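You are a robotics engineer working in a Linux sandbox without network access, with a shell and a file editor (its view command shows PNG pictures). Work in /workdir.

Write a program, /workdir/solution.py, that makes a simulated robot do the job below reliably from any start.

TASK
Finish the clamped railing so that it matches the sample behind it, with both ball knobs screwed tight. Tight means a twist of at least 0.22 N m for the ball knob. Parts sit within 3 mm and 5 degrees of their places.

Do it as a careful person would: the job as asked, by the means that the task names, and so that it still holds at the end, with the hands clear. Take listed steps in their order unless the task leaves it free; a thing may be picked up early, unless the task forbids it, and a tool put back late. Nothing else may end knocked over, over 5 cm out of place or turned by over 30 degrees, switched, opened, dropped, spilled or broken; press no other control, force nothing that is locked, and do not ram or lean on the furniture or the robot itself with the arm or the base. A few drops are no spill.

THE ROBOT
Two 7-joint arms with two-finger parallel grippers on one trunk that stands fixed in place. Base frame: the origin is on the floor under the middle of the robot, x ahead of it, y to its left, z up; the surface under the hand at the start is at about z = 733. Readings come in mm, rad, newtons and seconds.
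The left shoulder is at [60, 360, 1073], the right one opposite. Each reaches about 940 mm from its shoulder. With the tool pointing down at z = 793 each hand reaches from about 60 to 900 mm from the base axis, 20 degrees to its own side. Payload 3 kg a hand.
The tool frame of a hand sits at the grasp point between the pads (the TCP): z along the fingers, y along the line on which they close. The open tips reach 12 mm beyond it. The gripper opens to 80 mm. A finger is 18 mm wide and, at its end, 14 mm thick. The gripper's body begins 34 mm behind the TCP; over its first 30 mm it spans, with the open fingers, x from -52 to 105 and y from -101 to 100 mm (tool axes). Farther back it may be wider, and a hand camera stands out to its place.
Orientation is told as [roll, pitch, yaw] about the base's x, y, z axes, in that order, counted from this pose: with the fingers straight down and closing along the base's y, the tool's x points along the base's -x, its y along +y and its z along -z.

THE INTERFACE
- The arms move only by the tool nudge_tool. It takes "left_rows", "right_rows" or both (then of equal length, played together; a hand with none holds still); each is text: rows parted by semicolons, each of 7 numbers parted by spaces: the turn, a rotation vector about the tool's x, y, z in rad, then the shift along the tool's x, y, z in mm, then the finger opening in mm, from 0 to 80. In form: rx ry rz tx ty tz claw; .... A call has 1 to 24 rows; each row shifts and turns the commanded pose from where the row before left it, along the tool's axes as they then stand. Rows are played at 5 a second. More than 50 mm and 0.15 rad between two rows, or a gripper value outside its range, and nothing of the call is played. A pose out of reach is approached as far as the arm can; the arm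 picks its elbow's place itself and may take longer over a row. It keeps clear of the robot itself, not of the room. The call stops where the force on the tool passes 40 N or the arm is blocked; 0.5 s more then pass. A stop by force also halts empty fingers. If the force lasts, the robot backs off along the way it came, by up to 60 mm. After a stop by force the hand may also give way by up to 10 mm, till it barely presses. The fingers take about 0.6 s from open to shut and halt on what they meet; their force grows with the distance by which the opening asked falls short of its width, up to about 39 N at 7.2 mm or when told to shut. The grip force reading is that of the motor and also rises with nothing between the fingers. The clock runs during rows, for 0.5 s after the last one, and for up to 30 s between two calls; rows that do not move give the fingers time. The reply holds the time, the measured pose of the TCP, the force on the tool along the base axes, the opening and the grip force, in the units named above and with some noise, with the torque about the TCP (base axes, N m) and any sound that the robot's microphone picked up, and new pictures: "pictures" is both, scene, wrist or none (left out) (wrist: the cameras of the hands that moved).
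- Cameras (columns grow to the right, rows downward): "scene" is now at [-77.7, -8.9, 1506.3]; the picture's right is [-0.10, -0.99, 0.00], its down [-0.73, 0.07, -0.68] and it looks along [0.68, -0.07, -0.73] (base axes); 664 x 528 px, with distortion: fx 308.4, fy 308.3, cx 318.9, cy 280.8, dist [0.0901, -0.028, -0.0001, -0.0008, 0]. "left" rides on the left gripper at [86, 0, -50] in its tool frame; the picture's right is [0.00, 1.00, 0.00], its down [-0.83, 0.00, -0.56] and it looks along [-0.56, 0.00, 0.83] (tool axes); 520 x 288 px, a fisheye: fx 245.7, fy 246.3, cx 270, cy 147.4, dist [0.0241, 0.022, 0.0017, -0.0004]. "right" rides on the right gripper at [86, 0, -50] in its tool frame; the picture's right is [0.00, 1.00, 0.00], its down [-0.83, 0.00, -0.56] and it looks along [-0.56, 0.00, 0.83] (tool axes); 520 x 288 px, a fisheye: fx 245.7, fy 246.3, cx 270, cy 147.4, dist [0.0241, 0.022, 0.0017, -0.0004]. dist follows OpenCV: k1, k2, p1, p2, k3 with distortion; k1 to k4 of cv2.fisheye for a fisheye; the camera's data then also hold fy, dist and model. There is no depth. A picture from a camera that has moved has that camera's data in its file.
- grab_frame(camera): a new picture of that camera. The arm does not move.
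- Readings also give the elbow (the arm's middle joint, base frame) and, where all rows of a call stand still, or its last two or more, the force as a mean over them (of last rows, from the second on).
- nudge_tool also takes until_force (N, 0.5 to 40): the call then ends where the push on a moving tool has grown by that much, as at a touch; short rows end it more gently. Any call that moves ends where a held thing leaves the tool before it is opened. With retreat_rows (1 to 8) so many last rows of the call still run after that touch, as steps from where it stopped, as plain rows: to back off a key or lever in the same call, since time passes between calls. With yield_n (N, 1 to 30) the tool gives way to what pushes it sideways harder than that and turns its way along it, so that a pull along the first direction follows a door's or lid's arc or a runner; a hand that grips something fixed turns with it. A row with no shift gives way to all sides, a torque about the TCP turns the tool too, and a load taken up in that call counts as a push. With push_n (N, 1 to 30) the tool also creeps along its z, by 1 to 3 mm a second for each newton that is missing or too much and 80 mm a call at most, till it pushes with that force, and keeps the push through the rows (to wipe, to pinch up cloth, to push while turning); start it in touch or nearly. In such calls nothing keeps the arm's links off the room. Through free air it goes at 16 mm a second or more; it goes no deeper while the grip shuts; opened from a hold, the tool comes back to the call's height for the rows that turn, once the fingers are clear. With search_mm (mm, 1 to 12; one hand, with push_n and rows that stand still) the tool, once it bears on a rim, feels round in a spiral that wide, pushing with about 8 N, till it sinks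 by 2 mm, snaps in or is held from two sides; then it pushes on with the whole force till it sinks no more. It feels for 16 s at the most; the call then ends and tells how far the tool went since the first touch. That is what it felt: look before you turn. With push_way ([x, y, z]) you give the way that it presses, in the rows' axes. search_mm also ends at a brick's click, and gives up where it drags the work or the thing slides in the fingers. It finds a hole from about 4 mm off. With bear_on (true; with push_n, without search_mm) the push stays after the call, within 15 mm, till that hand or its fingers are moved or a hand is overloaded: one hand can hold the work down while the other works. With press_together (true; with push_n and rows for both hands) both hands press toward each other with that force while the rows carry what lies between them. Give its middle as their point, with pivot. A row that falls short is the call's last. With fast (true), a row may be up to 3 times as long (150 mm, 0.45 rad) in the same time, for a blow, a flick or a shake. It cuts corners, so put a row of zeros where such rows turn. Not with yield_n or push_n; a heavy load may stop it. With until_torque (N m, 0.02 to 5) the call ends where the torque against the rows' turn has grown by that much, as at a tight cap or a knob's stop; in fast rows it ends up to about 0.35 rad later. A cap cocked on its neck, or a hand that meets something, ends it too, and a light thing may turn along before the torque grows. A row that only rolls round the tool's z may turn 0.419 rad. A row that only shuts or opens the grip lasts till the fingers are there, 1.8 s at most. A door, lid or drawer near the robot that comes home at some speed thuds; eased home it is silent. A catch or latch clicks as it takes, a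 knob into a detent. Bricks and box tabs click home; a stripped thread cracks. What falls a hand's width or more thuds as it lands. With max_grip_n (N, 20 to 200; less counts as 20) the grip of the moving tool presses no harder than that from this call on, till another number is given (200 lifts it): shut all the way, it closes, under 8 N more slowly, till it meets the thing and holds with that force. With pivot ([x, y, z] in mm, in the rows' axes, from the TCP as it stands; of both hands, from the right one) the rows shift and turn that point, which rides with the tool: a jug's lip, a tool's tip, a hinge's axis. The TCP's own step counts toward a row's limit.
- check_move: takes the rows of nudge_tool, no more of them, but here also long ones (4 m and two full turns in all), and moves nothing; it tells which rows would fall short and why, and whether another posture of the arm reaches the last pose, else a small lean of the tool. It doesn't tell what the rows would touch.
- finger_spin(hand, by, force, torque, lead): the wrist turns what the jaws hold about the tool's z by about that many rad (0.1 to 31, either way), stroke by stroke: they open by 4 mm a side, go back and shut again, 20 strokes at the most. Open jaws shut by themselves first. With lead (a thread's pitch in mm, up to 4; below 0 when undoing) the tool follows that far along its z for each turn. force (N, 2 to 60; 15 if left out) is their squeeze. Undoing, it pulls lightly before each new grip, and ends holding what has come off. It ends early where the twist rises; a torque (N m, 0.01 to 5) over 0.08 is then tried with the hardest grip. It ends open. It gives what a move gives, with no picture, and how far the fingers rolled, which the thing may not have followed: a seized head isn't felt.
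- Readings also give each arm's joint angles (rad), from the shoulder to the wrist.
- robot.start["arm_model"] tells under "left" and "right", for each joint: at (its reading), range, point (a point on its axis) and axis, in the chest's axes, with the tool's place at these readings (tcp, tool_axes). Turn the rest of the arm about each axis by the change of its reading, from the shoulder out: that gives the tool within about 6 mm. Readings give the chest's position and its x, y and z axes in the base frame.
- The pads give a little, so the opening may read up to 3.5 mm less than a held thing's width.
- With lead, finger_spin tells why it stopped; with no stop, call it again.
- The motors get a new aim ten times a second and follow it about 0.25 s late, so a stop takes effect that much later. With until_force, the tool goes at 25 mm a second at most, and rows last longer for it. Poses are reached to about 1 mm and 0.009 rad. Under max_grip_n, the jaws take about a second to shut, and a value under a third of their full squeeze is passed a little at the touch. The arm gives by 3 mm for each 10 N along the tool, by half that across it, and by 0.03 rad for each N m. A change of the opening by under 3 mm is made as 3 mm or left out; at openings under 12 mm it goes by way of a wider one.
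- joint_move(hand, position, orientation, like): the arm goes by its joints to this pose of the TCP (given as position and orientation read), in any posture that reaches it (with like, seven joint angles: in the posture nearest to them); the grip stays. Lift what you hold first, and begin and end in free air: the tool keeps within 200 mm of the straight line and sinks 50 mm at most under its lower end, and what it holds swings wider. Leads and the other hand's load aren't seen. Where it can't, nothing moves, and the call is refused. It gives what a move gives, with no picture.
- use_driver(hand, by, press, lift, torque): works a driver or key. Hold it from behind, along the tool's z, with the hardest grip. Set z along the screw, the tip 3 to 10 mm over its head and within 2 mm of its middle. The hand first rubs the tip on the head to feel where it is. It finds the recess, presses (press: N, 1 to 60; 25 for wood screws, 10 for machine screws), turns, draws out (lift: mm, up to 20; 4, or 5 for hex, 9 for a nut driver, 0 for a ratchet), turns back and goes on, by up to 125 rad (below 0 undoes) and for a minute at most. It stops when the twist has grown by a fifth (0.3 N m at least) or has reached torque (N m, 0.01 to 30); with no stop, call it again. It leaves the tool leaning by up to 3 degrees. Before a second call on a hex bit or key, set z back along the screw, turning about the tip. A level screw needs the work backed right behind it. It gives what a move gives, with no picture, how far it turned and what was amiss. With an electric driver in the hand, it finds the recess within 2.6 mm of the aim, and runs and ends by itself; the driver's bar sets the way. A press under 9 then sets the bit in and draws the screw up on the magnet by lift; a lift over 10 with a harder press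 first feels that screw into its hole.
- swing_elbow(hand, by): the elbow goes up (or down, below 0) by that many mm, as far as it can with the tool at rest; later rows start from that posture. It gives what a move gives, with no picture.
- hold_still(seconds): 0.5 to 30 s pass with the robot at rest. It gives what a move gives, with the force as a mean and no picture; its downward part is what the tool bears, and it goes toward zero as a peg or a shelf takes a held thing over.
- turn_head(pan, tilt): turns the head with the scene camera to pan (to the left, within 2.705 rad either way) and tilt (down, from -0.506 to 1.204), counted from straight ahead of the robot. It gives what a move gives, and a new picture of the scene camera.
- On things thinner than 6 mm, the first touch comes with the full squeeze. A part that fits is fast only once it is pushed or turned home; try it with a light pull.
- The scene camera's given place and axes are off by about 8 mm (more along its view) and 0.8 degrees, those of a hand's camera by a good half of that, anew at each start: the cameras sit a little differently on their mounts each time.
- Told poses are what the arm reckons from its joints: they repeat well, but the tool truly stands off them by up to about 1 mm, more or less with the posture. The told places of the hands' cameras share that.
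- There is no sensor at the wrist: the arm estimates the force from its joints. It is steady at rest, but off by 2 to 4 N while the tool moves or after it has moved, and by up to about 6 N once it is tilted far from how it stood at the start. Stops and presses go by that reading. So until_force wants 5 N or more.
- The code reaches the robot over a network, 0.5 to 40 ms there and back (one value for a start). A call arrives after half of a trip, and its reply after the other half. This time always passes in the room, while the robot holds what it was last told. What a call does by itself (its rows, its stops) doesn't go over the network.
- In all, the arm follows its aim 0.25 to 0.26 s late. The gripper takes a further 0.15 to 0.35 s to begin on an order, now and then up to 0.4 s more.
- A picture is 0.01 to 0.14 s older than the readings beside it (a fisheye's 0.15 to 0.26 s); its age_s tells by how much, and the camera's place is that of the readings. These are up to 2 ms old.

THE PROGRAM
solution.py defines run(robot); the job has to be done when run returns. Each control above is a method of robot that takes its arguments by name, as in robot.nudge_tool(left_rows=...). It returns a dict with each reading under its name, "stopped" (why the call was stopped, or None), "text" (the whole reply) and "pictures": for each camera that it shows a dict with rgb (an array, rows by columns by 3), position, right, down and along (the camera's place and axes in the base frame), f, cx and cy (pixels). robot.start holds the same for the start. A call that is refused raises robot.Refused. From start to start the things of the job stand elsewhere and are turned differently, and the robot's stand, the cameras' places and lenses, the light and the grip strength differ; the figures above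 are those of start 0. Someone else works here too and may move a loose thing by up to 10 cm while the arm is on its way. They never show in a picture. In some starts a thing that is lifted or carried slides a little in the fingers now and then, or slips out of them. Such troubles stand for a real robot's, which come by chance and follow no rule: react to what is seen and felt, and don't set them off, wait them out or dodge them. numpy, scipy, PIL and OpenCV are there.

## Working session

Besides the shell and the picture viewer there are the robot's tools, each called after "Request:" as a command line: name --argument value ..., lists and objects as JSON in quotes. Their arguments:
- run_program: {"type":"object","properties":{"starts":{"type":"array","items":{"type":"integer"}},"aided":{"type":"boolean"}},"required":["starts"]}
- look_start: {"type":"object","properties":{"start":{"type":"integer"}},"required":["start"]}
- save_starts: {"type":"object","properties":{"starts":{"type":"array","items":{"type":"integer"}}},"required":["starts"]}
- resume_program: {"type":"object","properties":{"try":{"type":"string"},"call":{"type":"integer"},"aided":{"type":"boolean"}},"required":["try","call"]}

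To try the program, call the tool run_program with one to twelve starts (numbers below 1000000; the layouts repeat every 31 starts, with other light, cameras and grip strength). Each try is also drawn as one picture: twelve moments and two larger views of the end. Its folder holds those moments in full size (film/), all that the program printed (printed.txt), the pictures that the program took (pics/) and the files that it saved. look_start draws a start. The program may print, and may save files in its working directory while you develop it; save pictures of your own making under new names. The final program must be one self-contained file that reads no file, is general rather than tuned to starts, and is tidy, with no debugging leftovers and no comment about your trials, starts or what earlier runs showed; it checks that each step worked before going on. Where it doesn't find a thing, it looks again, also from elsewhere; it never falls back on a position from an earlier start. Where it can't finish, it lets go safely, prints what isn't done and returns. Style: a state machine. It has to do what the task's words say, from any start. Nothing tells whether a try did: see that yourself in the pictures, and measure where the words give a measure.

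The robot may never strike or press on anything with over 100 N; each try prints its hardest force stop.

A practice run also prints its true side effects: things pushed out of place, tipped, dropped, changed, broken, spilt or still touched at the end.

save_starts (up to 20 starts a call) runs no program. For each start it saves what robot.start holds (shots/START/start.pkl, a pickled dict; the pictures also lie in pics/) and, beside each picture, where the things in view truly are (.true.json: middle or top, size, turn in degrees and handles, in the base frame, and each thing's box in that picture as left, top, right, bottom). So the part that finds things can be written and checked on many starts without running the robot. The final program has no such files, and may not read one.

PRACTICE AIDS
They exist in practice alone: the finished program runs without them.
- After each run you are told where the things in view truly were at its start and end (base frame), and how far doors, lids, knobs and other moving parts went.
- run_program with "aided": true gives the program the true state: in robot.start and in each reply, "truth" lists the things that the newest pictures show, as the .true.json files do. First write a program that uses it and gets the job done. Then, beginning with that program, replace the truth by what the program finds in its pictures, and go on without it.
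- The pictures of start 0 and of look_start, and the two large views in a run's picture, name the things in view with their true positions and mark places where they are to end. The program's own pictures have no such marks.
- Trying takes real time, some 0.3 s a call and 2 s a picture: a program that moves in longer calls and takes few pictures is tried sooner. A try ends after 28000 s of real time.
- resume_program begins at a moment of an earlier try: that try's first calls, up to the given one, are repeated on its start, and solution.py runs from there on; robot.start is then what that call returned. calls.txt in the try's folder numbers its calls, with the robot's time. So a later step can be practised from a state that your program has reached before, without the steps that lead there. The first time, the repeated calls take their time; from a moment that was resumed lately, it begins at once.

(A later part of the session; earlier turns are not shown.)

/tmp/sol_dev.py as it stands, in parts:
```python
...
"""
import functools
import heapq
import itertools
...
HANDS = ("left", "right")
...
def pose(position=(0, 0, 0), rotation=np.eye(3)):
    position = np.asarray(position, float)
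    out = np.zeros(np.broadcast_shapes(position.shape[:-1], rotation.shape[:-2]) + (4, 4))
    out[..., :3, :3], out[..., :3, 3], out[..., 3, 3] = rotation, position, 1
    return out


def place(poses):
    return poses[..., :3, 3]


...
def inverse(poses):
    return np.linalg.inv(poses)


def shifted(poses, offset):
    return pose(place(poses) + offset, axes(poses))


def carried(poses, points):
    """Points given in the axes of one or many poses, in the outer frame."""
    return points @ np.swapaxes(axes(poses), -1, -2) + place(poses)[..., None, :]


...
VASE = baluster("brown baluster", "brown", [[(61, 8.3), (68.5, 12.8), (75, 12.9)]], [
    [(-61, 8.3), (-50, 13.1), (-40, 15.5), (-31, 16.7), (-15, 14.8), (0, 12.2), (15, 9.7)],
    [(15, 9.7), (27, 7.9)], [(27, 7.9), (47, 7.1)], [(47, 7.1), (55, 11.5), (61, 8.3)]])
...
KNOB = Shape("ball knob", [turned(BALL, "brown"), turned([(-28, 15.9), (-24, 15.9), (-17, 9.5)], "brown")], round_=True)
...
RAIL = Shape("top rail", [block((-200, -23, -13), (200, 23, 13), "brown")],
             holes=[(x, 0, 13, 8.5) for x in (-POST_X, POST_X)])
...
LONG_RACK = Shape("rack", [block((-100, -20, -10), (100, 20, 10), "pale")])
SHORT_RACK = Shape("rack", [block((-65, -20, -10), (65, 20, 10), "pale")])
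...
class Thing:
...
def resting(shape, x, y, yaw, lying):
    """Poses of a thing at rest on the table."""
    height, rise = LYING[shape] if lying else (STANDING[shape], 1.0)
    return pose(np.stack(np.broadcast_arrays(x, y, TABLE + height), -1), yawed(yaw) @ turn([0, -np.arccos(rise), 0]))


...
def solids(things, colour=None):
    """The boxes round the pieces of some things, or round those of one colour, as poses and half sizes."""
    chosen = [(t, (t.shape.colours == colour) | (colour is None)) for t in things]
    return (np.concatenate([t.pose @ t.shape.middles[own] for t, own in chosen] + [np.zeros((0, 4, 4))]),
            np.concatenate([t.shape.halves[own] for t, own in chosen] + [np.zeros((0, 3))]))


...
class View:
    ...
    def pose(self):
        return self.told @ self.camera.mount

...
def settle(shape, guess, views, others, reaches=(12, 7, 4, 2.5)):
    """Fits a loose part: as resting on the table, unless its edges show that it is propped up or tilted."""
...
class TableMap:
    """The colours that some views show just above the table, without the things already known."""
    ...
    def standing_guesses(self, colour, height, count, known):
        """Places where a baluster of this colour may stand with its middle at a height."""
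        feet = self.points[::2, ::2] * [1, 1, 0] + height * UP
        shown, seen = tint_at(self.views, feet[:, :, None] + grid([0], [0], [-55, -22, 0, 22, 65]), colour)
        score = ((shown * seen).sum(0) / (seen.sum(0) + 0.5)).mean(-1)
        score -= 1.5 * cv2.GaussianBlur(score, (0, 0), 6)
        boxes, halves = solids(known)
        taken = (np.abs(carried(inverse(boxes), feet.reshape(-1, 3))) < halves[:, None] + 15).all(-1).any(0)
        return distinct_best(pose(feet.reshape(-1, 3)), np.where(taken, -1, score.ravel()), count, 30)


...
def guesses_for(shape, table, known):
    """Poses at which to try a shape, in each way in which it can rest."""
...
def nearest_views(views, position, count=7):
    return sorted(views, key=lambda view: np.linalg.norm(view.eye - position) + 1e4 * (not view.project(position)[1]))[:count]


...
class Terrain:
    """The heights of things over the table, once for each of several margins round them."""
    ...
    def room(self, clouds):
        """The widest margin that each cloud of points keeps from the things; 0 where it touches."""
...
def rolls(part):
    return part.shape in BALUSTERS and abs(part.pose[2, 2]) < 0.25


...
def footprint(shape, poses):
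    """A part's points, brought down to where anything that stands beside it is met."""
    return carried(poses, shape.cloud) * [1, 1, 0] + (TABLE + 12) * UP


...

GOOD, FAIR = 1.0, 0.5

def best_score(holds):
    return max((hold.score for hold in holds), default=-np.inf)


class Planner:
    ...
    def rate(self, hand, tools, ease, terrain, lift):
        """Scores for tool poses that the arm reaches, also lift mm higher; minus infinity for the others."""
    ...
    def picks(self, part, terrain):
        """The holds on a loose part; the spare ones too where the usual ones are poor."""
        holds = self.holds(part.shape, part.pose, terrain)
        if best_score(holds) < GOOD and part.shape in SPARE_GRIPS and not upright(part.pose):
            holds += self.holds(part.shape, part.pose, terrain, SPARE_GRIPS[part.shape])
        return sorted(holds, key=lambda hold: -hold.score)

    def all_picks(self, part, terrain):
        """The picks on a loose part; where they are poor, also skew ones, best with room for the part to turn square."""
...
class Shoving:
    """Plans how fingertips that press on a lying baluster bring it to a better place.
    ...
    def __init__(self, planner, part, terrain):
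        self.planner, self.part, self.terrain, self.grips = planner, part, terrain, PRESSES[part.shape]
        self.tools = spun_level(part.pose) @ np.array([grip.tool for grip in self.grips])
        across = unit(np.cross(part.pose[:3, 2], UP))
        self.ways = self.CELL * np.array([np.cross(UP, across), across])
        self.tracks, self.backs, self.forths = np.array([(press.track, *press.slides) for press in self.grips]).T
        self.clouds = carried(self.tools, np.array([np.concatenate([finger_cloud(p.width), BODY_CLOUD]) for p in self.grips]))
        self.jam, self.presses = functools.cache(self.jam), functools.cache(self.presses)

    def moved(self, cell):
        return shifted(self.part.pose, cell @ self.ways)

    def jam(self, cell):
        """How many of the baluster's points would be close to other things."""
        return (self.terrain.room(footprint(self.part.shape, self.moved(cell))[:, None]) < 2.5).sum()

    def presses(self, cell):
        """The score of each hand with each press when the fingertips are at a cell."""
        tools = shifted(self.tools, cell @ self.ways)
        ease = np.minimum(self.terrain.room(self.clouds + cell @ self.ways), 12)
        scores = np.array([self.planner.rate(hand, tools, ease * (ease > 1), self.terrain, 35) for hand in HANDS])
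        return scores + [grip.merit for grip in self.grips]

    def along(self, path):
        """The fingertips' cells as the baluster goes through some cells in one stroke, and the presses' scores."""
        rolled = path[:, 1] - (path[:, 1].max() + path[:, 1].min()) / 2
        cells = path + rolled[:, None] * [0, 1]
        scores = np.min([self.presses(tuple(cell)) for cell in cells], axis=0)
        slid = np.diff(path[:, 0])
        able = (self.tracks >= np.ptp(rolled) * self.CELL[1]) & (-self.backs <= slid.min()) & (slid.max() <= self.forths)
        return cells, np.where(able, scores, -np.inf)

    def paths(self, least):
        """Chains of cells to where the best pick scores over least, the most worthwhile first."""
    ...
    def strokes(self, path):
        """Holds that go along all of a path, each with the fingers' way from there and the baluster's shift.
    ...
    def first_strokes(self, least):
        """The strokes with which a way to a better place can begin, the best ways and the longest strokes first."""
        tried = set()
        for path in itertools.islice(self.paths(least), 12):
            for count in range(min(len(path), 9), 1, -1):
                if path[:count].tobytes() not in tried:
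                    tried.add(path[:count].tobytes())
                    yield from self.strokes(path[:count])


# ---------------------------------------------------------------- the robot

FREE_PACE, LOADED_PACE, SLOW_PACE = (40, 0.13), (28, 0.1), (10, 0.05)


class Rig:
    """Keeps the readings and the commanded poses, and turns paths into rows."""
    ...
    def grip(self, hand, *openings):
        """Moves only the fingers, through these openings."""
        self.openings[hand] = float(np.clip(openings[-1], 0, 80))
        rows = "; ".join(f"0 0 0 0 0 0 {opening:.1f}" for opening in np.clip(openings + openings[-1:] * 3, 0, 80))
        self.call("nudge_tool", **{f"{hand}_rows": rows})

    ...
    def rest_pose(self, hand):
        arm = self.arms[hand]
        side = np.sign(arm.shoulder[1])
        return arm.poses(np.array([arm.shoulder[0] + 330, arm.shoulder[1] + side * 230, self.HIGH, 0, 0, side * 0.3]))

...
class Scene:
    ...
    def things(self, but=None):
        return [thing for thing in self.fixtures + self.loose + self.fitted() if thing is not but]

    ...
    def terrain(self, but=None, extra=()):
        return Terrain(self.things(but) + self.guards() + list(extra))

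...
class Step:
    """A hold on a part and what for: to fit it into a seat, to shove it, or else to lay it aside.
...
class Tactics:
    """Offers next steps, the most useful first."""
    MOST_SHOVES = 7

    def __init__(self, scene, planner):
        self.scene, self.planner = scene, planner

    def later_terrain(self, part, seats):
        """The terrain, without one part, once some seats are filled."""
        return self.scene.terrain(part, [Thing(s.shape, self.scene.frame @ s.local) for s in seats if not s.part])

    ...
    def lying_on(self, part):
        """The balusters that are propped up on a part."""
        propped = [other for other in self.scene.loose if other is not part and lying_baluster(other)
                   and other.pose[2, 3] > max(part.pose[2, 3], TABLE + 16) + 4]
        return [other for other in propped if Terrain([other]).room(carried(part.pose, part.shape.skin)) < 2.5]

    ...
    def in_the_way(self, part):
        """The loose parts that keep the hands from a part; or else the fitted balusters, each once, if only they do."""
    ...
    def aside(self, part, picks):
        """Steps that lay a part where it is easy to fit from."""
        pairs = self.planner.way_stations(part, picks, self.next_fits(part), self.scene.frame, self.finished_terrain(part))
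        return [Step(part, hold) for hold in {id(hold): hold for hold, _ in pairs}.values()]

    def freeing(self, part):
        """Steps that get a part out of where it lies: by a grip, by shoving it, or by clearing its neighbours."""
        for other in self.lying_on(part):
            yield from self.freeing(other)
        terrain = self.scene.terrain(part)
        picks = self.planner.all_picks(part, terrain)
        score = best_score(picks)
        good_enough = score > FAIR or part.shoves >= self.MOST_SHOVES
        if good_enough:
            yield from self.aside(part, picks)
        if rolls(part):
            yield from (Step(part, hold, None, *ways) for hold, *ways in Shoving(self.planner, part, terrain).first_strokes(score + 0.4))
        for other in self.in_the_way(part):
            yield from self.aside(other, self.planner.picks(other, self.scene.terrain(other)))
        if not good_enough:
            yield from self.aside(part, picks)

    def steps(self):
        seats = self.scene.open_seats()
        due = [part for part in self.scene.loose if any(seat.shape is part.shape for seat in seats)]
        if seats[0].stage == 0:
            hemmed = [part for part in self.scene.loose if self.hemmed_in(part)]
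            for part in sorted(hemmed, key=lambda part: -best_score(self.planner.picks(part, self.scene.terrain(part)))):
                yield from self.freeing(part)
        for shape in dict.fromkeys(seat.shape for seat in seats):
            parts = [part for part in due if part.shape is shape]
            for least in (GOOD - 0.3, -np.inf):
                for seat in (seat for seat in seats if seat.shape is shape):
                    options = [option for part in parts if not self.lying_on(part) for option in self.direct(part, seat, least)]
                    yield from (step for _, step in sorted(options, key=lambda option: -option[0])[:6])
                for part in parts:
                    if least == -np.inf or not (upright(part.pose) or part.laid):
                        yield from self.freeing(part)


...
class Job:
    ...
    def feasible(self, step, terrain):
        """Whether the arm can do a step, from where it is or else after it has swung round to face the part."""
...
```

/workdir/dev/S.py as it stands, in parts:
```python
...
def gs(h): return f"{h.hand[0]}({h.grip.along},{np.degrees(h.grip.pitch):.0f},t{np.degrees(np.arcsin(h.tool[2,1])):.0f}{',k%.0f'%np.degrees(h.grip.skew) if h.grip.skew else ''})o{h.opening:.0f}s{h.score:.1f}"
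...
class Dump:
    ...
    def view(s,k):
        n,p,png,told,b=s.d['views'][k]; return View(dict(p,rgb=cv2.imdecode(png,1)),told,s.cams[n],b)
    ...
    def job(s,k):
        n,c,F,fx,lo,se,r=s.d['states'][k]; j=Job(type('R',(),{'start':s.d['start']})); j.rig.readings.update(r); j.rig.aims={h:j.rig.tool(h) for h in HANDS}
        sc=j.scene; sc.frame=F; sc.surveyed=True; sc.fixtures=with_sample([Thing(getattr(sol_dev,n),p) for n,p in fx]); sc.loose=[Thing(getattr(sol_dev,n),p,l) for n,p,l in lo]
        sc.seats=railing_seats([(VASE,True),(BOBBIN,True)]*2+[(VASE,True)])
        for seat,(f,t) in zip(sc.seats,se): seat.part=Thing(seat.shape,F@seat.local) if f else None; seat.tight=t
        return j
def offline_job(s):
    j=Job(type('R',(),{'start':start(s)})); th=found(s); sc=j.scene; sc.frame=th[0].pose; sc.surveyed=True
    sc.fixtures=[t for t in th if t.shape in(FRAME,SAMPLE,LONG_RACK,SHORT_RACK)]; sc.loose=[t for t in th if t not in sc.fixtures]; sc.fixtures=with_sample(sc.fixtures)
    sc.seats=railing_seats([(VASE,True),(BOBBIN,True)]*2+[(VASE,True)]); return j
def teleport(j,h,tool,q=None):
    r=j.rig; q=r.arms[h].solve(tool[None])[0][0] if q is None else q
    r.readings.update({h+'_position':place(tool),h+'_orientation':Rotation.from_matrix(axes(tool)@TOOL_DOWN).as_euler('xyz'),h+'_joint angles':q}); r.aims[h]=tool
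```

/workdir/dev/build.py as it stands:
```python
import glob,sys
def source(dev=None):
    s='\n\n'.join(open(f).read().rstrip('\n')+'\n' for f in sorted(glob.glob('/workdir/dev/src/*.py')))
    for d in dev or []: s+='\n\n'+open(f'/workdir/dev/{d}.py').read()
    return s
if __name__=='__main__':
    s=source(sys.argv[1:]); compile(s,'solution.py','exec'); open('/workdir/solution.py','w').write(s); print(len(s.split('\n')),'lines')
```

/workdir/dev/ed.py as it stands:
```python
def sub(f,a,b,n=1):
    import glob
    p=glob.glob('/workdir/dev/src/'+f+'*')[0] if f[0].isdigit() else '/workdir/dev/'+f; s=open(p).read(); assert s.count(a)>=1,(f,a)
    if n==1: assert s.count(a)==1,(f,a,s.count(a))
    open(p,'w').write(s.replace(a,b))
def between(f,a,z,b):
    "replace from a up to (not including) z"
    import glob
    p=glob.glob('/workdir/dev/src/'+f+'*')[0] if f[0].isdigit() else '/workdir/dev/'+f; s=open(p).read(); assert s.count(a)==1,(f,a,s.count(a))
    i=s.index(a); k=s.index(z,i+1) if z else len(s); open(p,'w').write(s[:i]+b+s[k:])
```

```bash
cd /workdir/dev; export OMP_NUM_THREADS=1 OPENBLAS_NUM_THREADS=1; cat > t62.py <<'EOF'
from S import *
for f in sorted(glob.glob('/workdir/runs/02[1567]*/dump.pkl')):
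    d=pickle.load(open(f,'rb')); out=[]
    for st in (d['states'][1],d['states'][-1]):
        F=st[2]
        if F is None: continue
        out.append(' '.join(f"{n[0]}{(place(p)-place(F))[:2].round().astype(int)}" for n,p in st[3] if 'RACK' in n))
    print(f.split('/')[-2],' | '.join(dict.fromkeys(out)))
EOF
python3 t62.py
```

```text
021_start1 L[-20 310] S[   5 -310]
021_start10 L[-19 311] S[   4 -310]
021_start11 L[-20 310] S[   5 -310]
021_start14 L[-20 310] S[   5 -310]
021_start15 L[-20 310] S[   5 -310]
021_start2 L[-20 311] S[   5 -310]
021_start25 L[-20 310] S[   5 -311]
021_start27 L[-20 310] S[   5 -309]
021_start6 L[-19 311] S[   5 -310]
021_start7 L[-20 310] S[   5 -311]
021_start8 L[-20 310] S[   5 -310]
021_start9 L[-20 310] S[   5 -310]
025_start1 L[-19 310] S[   4 -310]
025_start10 L[-20 310] S[   5 -311]
025_start17 L[-19 310] S[   5 -310]
025_start18 L[-20 310] S[   5 -310]
025_start2 L[-20 311] S[   5 -310]
025_start21 L[-20 309] S[   5 -310]
025_start22 L[-19 310] S[   5 -310]
025_start23 L[-20 310] S[   5 -310]
025_start25 L[-21 309] S[   6 -311]
025_start27 L[-20 310] S[   5 -309]
025_start29 L[-20 310] S[   5 -309]
025_start8 L[-20 311] S[   5 -310]
026_start1 L[-19 310] S[   5 -311]
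026_start12 L[-21 310] S[   6 -310]
026_start13 L[-20 310] S[   5 -310]
026_start16 L[-20 310] S[   5 -310]
026_start19 L[-20 310] S[   5 -310]
026_start20 L[-20 310] S[   5 -309]
026_start24 L[-20 310] S[   5 -310]
026_start25 L[-20 310] S[   6 -310]
026_start27 L[-19 310] S[   5 -309]
026_start28 L[-20 310] S[   5 -310]
026_start30 L[-20 310] S[   5 -310]
026_start8 L[-20 310] S[   5 -310]
027_start12 L[-20 310] S[   5 -309]
027_start27 L[-19 310] S[   5 -309]
027_start31 L[-20 310] S[   5 -310]
027_start32 L[-20 310] S[   5 -310]
027_start34 L[-20 310] S[   6 -310]
027_start35 L[-21 310] S[   6 -310]
027_start50 L[-20 310] S[   5 -310]
027_start56 L[-20 310] S[   5 -310]
027_start58 S[ 15 310] | S[ 15 310] L[ -30 -310]
027_start89 S[   5 -309] L[-20 309]
```

```bash
cd /workdir/dev; export OMP_NUM_THREADS=1 OPENBLAS_NUM_THREADS=1; cat > t63.py <<'EOF'
from S import *
for f in sorted(glob.glob('/workdir/runs/02[67]*/dump.pkl')):
    run=f.split('/')[-2]; D=Dump(run); j=D.job(1); sc=j.scene; F=place(sc.frame)
    first=[k for k,v in enumerate(D.d['views']) if k>3 and v[0]=='scene']; n=first[1] if len(first)>1 else 19
    views=[D.view(k) for k in range(4,n)]
    known=[t for t in sc.things() if t.shape not in(LONG_RACK,SHORT_RACK,VASE,RAIL,KNOB) or t.pose[2,3]>880]
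    table=TableMap(views,F,known); out=[]
    for sh in (LONG_RACK,SHORT_RACK):
        for g in list(guesses_for(sh,table,known))[:3]:
            ft=settle(sh,g,nearest_views(views,place(g)),known); out.append(f"{'LS'[sh is SHORT_RACK]}{(place(ft.pose)-F)[:2].round().astype(int)} {ft.support:.2f}/{ft.count}")
    print(run,len(views),'  '.join(out))
EOF
python3 t63.py
```

```text
026_start1 15 L[-19 310] 0.91/328  L[-47 310] 0.67/238  L[ 16 310] 0.66/243  S[ 16 310] 0.80/226  S[-55 310] 0.70/195  S[-21 310] 0.72/203
026_start12 15 L[-21 310] 0.91/391  L[ 15 310] 0.60/285  L[-57 310] 0.64/273  S[ 14 310] 0.75/270  S[-56 310] 0.80/256  S[-20 310] 0.71/224
026_start13 15 L[-20 310] 0.80/273  L[-56 310] 0.53/227  L[ 14 310] 0.56/204  S[ 15 310] 0.71/208  S[-55 310] 0.72/217  S[-20 310] 0.60/159
026_start16 15 L[-20 310] 0.79/299  L[ 16 310] 0.53/200  L[-56 310] 0.51/216  S[ 15 309] 0.67/197  S[-55 310] 0.61/204  S[-21 309] 0.55/161
026_start19 15 L[-20 310] 0.83/323  L[-52 310] 0.59/220  L[ 17 310] 0.57/250  S[ 15 310] 0.71/245  S[-55 310] 0.72/206  S[-18 310] 0.65/199
026_start20 15 L[-20 310] 0.83/290  L[ 10 310] 0.52/165  L[-57 310] 0.58/211  S[ 15 309] 0.74/192  S[-55 310] 0.66/194  S[-18 310] 0.60/173
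026_start24 15 L[-20 310] 0.77/339  L[  9 310] 0.54/226  L[-48 310] 0.53/231  S[ 14 310] 0.65/212  S[-55 310] 0.65/235  S[-19 310] 0.57/199
026_start25 15 L[-20 310] 0.87/313  L[ 16 310] 0.62/259  L[-58 310] 0.61/276  S[ 15 310] 0.79/255  S[-21 310] 0.63/175  S[-55 310] 0.77/269
026_start27 15 L[-19 310] 0.70/260  L[ 17 310] 0.50/206  L[-54 310] 0.46/171  S[ 16 310] 0.70/222  S[-19 310] 0.52/152  S[-55 310] 0.49/139
026_start28 15 L[-20 310] 0.88/366  L[ 16 310] 0.63/258  L[-56 310] 0.63/250  S[ 15 310] 0.83/263  S[-55 310] 0.64/200  S[-21 310] 0.71/227
026_start30 15 L[-20 310] 0.94/319  L[  6 310] 0.62/253  L[-57 310] 0.60/215  S[ 15 310] 0.76/240  S[-56 310] 0.85/214  S[   5 -310] 0.87/197
026_start8 15 L[-20 310] 0.79/245  L[ 15 310] 0.49/198  L[-58 310] 0.58/230  S[ 15 310] 0.66/200  S[-55 310] 0.68/206  S[-21 310] 0.56/143
027_start12 15 L[-20 310] 0.94/395  L[ 16 310] 0.63/297  L[-56 310] 0.65/272  S[ 15 310] 0.80/284  S[-55 310] 0.82/254  S[-19 310] 0.72/221
027_start27 15 L[-19 310] 0.66/245  L[  6 310] 0.51/208  L[-55 310] 0.47/174  S[ 16 310] 0.65/206  S[-18 310] 0.52/151  S[-54 310] 0.52/147
027_start31 15 L[-20 310] 0.99/333  L[ 16 310] 0.62/271  L[-57 310] 0.69/232  S[ 15 310] 0.81/265  S[-55 310] 0.82/211  S[-21 310] 0.77/200
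027_start32 15 L[-20 310] 0.90/328  L[-56 311] 0.60/213  L[ 16 311] 0.61/275  S[-55 310] 0.84/204  S[ 16 311] 0.78/260  S[-21 310] 0.68/180
027_start34 15 L[-20 310] 0.91/350  L[-55 310] 0.67/263  L[ 12 310] 0.60/204  S[ 15 310] 0.78/215  S[-55 310] 0.74/234  S[-20 310] 0.69/230
027_start35 15 L[-21 310] 0.97/334  L[-57 310] 0.67/234  L[ 10 310] 0.70/269  S[ 14 310] 0.86/263  S[-55 310] 0.81/204  S[   6 -310] 0.93/210
027_start50 15 L[-20 310] 0.88/268  L[ 16 310] 0.60/210  L[-57 310] 0.67/214  S[ 15 310] 0.76/203  S[-55 310] 0.75/189  S[-23 310] 0.71/181
027_start56 15 L[-20 310] 0.89/276  L[  7 310] 0.61/198  L[-56 311] 0.62/214  S[ 15 310] 0.84/215  S[-54 311] 0.66/201  S[-21 310] 0.66/156
027_start58 15 L[-20 309] 0.73/271  L[ 10 310] 0.56/207  L[-47 309] 0.54/203  S[ 15 310] 0.81/232  S[-23 309] 0.57/173  S[-55 309] 0.50/158
027_start89 15 L[-20 309] 0.73/264  L[ 11 309] 0.52/216  L[-57 309] 0.44/189  S[ 15 309] 0.70/227  S[-22 309] 0.57/156  S[   5 -309] 0.88/228
```

```bash
cd /workdir/dev; export OMP_NUM_THREADS=1 OPENBLAS_NUM_THREADS=1; cat > /tmp/e8.py <<'EOF'
import sys; sys.path.insert(0,'/workdir/dev')
from ed import *
sub('04','''        boxes, halves = solids(known)
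        taken = (np.abs(carried(inverse(boxes), feet.reshape(-1, 3))) < halves[:, None] + 15).all(-1).any(0)
''','''        taken = Terrain(known).room(feet.reshape(-1, 1, 3)) < 12
''')
sub('06','''        self.jam, self.presses = functools.cache(self.jam), functools.cache(self.presses)
''','''        self.scores = {}
''')
between('06','    def presses(self, cell):','    def along(','''    def presses(self, cell):
        """The score of each hand with each press when the fingertips are at a cell."""
        if cell not in self.scores:
            tools = shifted(self.tools, cell @ self.ways)
            ease = np.minimum(self.terrain.room(self.clouds + cell @ self.ways), 12)
            scores = np.array([self.planner.rate(hand, tools, ease * (ease > 1), self.terrain, 35) for hand in HANDS])
            self.scores[cell] = scores + [grip.merit for grip in self.grips]
        return self.scores[cell]

''')
sub('01','import functools\n','')
EOF
python3 /tmp/e8.py; grep -n functools src/*; cat > t65.py <<'EOF'
from S import *
# shove map around a given pose: layout x y axisyaw r0 r1 d0 d1
s=int(sys.argv[1]); j=offline_job(s); sc,rig=j.scene,j.rig
for h in HANDS: teleport(j,h,rig.rest_pose(h))
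part=Thing(VASE,resting(VASE,float(sys.argv[2]),float(sys.argv[3]),np.radians(float(sys.argv[4])+180),True)); sc.loose=[part]; T=sc.terrain(part)
S_=Shoving(j.planner,part,T); print(part.pose[:3,2],place(part.pose),S_.ways,S_.jam((0,0)))
f=lambda p:(str(int(np.clip(p*2+4,0,9))) if p>-9 else 'x')
for r in range(int(sys.argv[5]),int(sys.argv[6])):
    line=''
    for d in range(int(sys.argv[7]),int(sys.argv[8])):
        if S_.jam((d,r))>S_.jam((0,0)): line+=' .    '; continue
        k=best_score(j.planner.picks(Thing(VASE,S_.moved((d,r))),T))
        line+=''.join(f(S_.along(np.array([(d,r),(d+a,r+b)]))[1].max()) for a,b in((1,0),(0,-1),(0,1)))+('/'+f(k)+' ' if k>-9 else '   ')
    print(f'{r:3d}',line)
EOF
python3 t65.py 25 882.5 -29 -110 -14 4 -2 19
```

```text
[-0.34 -0.94 -0.04] [882.5 -29.  749. ] [[ -4.1  -11.28   0.  ]
 [ -5.64   2.05   0.  ]] 3
-14  .     .     .     .     .     .     .     .     .     .     .     .     .     .     .     .     .     .     .     .    xxx/1 
-13  .     .     .     .     .     .     .     .     .     .     .     .     .     .     .     .     .     .     .    xxx   xx3/2 
-12  .     .     .     .     .     .     .     .     .     .     .     .     .     .     .     .     .    xxx   xxx   xxx   x34/2 
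-11  .     .     .     .     .     .     .     .     .     .     .     .     .     .     .     .    xxx   xxx   xxx   xxx   x44/1 
-10  .     .     .     .     .     .     .     .     .     .     .     .     .     .     .    xxx   xxx   xxx   xxx   xxx   x4x   
 -9  .     .     .     .     .     .     .     .     .     .     .     .     .     .    xxx   xxx   xxx   xxx   xxx   xxx   xxx   
 -8  .     .     .     .     .     .     .     .     .     .     .     .    xxx   xxx   2x2   xx3   xxx   xx2   xxx   xxx   xxx   
 -7  .     .     .     .     .     .     .     .     .     .     .    xxx   xxx   2xx   323   x34   xx5   x2x   xxx   xxx   xxx   
 -6  .     .     .     .     .     .     .     .     .     .    345   xxx   xx3   3x3   434   445   x54   xxx    .     .     .    
 -5  .     .     .     .     .     .     .     .     .    657   x56   4x4   335   433   544   556   x44    .     .     .     .    
 -4  .     .     .     .     .     .     .    757   757   777   467   644   355   434   646   567    .     .     .     .     .    
 -3  .     .     .     .     .     .    756   777   777   777   677   647   454   646   667    .     .     .     .     .     .    
 -2  .     .     .     .     .    656   767   777   877   878   777   577   645    .     .     .     .     .     .     .     .    
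 -1  .     .     .     .    666   767   777   878   877   787   777   677    .     .     .     .     .     .     .     .     .    
  0  .     .    x35   657   667   877   878   887   877   777   777    .     .     .     .     .     .     .     .     .     .    
  1  .    x35   457   676   877   878   887   877   977    .     .     .     .     .     .     .     .     .     .     .     .    
  2 x35   457   676   767   877   787   877   777    .     .     .     .     .     .     .     .     .     .     .     .     .    
  3 556   676   767   777   876   877    .     .     .     .     .     .     .     .     .     .     .     .     .     .     .    
```

```bash
cd /workdir/dev; export OMP_NUM_THREADS=1 OPENBLAS_NUM_THREADS=1; cat > /tmp/e9.py <<'EOF'
import sys; sys.path.insert(0,'/workdir/dev')
from ed import *
between('06','    def jam(self, cell):','    def presses(self, cell):','''    def jam(self, cell, within=np.inf):
        """How many of the baluster's points, within some distance of its middle, would be close to other things."""
        points = footprint(self.part.shape, self.moved(cell))[np.abs(self.part.shape.cloud[:, 2]) < within]
        return (self.terrain.room(points[:, None]) < 2.5).sum()

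''')
sub('06','''                    yield from self.strokes(path[:count])
''','''                    yield from self.strokes(path[:count])

    def grazing_strokes(self):
        """Long strokes that run an end of the baluster against what stands beside it, which turns it straight."""
        for count, sense in itertools.product(range(10, 3, -1), (1, -1)):
            path = np.outer(np.arange(count), (sense, 0))
            if self.jam(path[-1]) > self.jam(path[0]) and all(self.jam(cell, 45) <= self.jam(path[0], 45) for cell in path):
                yield from self.strokes(path)
''')
between('09','    def freeing(self, part):','    def steps(self):','''    def freeing(self, part):
        """Steps that get a part out of where it lies: by a grip, by shoving it, or by clearing its neighbours."""
        for other in self.lying_on(part):
            yield from self.freeing(other)
        terrain = self.scene.terrain(part)
        picks = self.planner.all_picks(part, terrain)
        shoving = Shoving(self.planner, part, terrain) if rolls(part) and part.shoves < self.MOST_SHOVES else None
        score = best_score(picks)
        least = FAIR if part.shoves < self.FEW_SHOVES else POOR
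        if score > least:
            yield from self.aside(part, picks)
        if shoving:
            yield from (Step(part, hold, None, *ways) for hold, *ways in shoving.first_strokes(max(score + 0.4, POOR)))
        for other in self.in_the_way(part):
            yield from self.aside(other, self.planner.picks(other, self.scene.terrain(other)))
        if shoving and score < POOR:
            yield from (Step(part, hold, None, *ways) for hold, *ways in shoving.grazing_strokes())
        if score <= least:
            yield from self.aside(part, picks)

''')
sub('09','MOST_SHOVES = 7','FEW_SHOVES, MOST_SHOVES = 7, 22')
sub('06','GOOD, FAIR = 1.0, 0.5','GOOD, FAIR, POOR = 1.0, 0.5, -1.0')
EOF
python3 /tmp/e9.py; cat > t66.py <<'EOF'
from S import *
# next step from a given pose: layout x y axisyaw
s=int(sys.argv[1]); j=offline_job(s); sc,rig=j.scene,j.rig
for h in HANDS: teleport(j,h,rig.rest_pose(h))
a=list(map(float,sys.argv[2:]))
for x,y,w in zip(a[::3],a[1::3],a[2::3]):
    part=Thing(VASE,resting(VASE,x,y,np.radians(w+180),True)); sc.loose=[part]; T=sc.terrain(); t0=time.time()
    S_=Shoving(j.planner,part,sc.terrain(part)); p=next(S_.paths(POOR),None)
    print((x,y,w),'jam',S_.jam((0,0)),'path',None if p is None else ' '.join(f'{a},{b}' for a,b in p),'%.0fs'%(time.time()-t0))
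    st=next((st for st in j.tactics.freeing(part) if j.feasible(st,T)),None)
    print('   ',st and (gs(st.hold),st.shift),'%.0fs'%(time.time()-t0),flush=True)
EOF
timeout 570 python3 t66.py 25 882.5 -29 -110 855 -22 -103 835 -120 -94
```

```text
(882.5, -29.0, -110.0) jam 3 path None 18s
    ('r(71,15,t4,k-32)o37s-3.4', None) 53s
(855.0, -22.0, -103.0) jam 0 path 0,0 0,-1 0,-2 1,-2 2,-2 3,-2 4,-2 5,-2 6,-2 7,-2 8,-3 8,-4 8,-5 32s
    ('r(37,29,t-2)o0s0.2', array([  3.59, -37.78,   0.  ])) 67s
(835.0, -120.0, -94.0) jam 0 path 0,0 0,-1 0,-2 1,-2 2,-2 3,-2 4,-2 5,-2 6,-2 7,-2 8,-2 9,-2 10,-2 11,-2 12,-2 13,-2 14,-2 59s
    ('r(-31,29,t-2)o0s1.7', array([ 5.99, -0.42,  0.  ])) 117s
```

```bash
cd /workdir/dev; export OMP_NUM_THREADS=1 OPENBLAS_NUM_THREADS=1; cat > /tmp/c4.py <<'EOF'
import sys; sys.path.insert(0,'/workdir/dev')
from S import *
j=offline_job(25); sc,rig=j.scene,j.rig
for h in HANDS: teleport(j,h,rig.rest_pose(h))
part=Thing(VASE,resting(VASE,882.5,-29,np.radians(70),True)); sc.loose=[part]; T=sc.terrain()
S_=Shoving(j.planner,part,sc.terrain(part))
print([(S_.jam((k,0)),S_.jam((k,0),45)) for k in range(-3,13)])
for hold,stroke,shift in S_.grazing_strokes(): print(gs(hold),shift,j.feasible(Step(part,hold,None,stroke,shift),T))
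for n in range(2,12):
    c,sc_=S_.along(np.outer(np.arange(n),(1,0))); print(n,sc_.max())
import cProfile,pstats
part=Thing(VASE,resting(VASE,835,-120,np.radians(86),True)); sc.loose=[part]
pr=cProfile.Profile(); pr.enable(); S_=Shoving(j.planner,part,sc.terrain(part)); next(S_.paths(POOR)); pr.disable(); print(len(S_.scores)); pstats.Stats(pr).sort_stats('cumtime').print_stats(14)
EOF
python3 /tmp/c4.py | cut -c1-170
```

```text
[(np.int64(24), np.int64(4)), (np.int64(20), np.int64(3)), (np.int64(10), np.int64(0)), (np.int64(3), np.int64(0)), (np.int64(1), np.int64(0)), (np.int64(0), np.int64(0))
2 -inf
3 -inf
4 -inf
5 -inf
6 -inf
7 -inf
8 -inf
9 -inf
10 -inf
11 -inf
594
         18480010 function calls in 63.027 seconds

   Ordered by: cumulative time
   List reduced from 189 to 14 due to restriction <14>

   ncalls  tottime  percall  cumtime  percall filename:lineno(function)
        1    0.000    0.000   62.928   62.928 {built-in method builtins.next}
        2    0.032    0.016   62.928   31.464 /tmp/sol_dev.py:1374(paths)
      995    0.059    0.000   38.317    0.039 /tmp/sol_dev.py:1365(along)
     1990    2.343    0.001   38.196    0.019 /tmp/sol_dev.py:1356(presses)
     2156    0.306    0.000   29.375    0.014 /tmp/sol_dev.py:1239(rate)
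   129848   18.738    0.000   27.964    0.000 /tmp/sol_dev.py:859(room)
      242    0.004    0.000   24.159    0.100 /tmp/sol_dev.py:1278(picks)
      484    0.198    0.000   24.152    0.050 /tmp/sol_dev.py:1256(holds)
    20812    0.954    0.000   19.859    0.001 /tmp/sol_dev.py:1225(ease)
    11781    1.872    0.000   15.804    0.001 /tmp/sol_dev.py:915(approach)
     1309    0.168    0.000   14.478    0.011 /tmp/sol_dev.py:966(solve)
    30107    7.484    0.000    8.716    0.000 /tmp/sol_dev.py:904(forward)
```

```bash
cd /workdir; ls; ls dev | head -120; wc -l dev/src/*; free -m
```

```text
dev
pics
runs
shots
solution.py
start0
S.py
a.png
b.png
build.py
cam0.py
col.py
col2.py
d0.npy
ed.py
kin0.py
lg.sh
lib0.py
m0.png
m1.png
m1.py
mont.py
rs.py
sb.sh
src
t1.py
t10.py
t11.py
t12.py
t13.py
t14.py
t15.py
t16.py
t17.py
t18.py
t19.py
t2.py
t20.py
t21.py
t22.py
t23.py
t24.py
t25.py
t26.py
t27.py
t28.py
t29.py
t3.py
t30.py
t31.py
t32.py
t33.py
t34.py
t35.py
t36.py
t37.py
t37b.py
t38.py
t39.py
t4.py
t40.py
t41.py
t42.py
t43.py
t44.py
t45.py
t46.py
t47.py
t48.py
t49.py
t5.py
t50.py
t51.py
t52.py
t53.py
t54.py
t55.py
t56.py
t57.py
t58.py
t59.py
t6.py
t60.py
t61.py
t62.py
t63.py
t64.py
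t65.py
t66.py
t7.py
t8.py
t9.py
tail_collect.py
tail_drag.py
tail_hand.py
tail_log.py
tail_probe.py
tail_state.py
tail_survey.py
tile.py
    96 dev/src/01_base.py
   223 dev/src/02_shapes.py
   265 dev/src/03_view.py
   244 dev/src/04_find.py
   204 dev/src/05_arm.py
   380 dev/src/06_grips.py
   207 dev/src/07_rig.py
   175 dev/src/08_scene.py
   133 dev/src/09_tactics.py
   429 dev/src/10_job.py
  2356 total
               total        used        free      shared  buff/cache   available
Mem:            3984         355        3558          13         304        3628
Swap:              0           0           0
```

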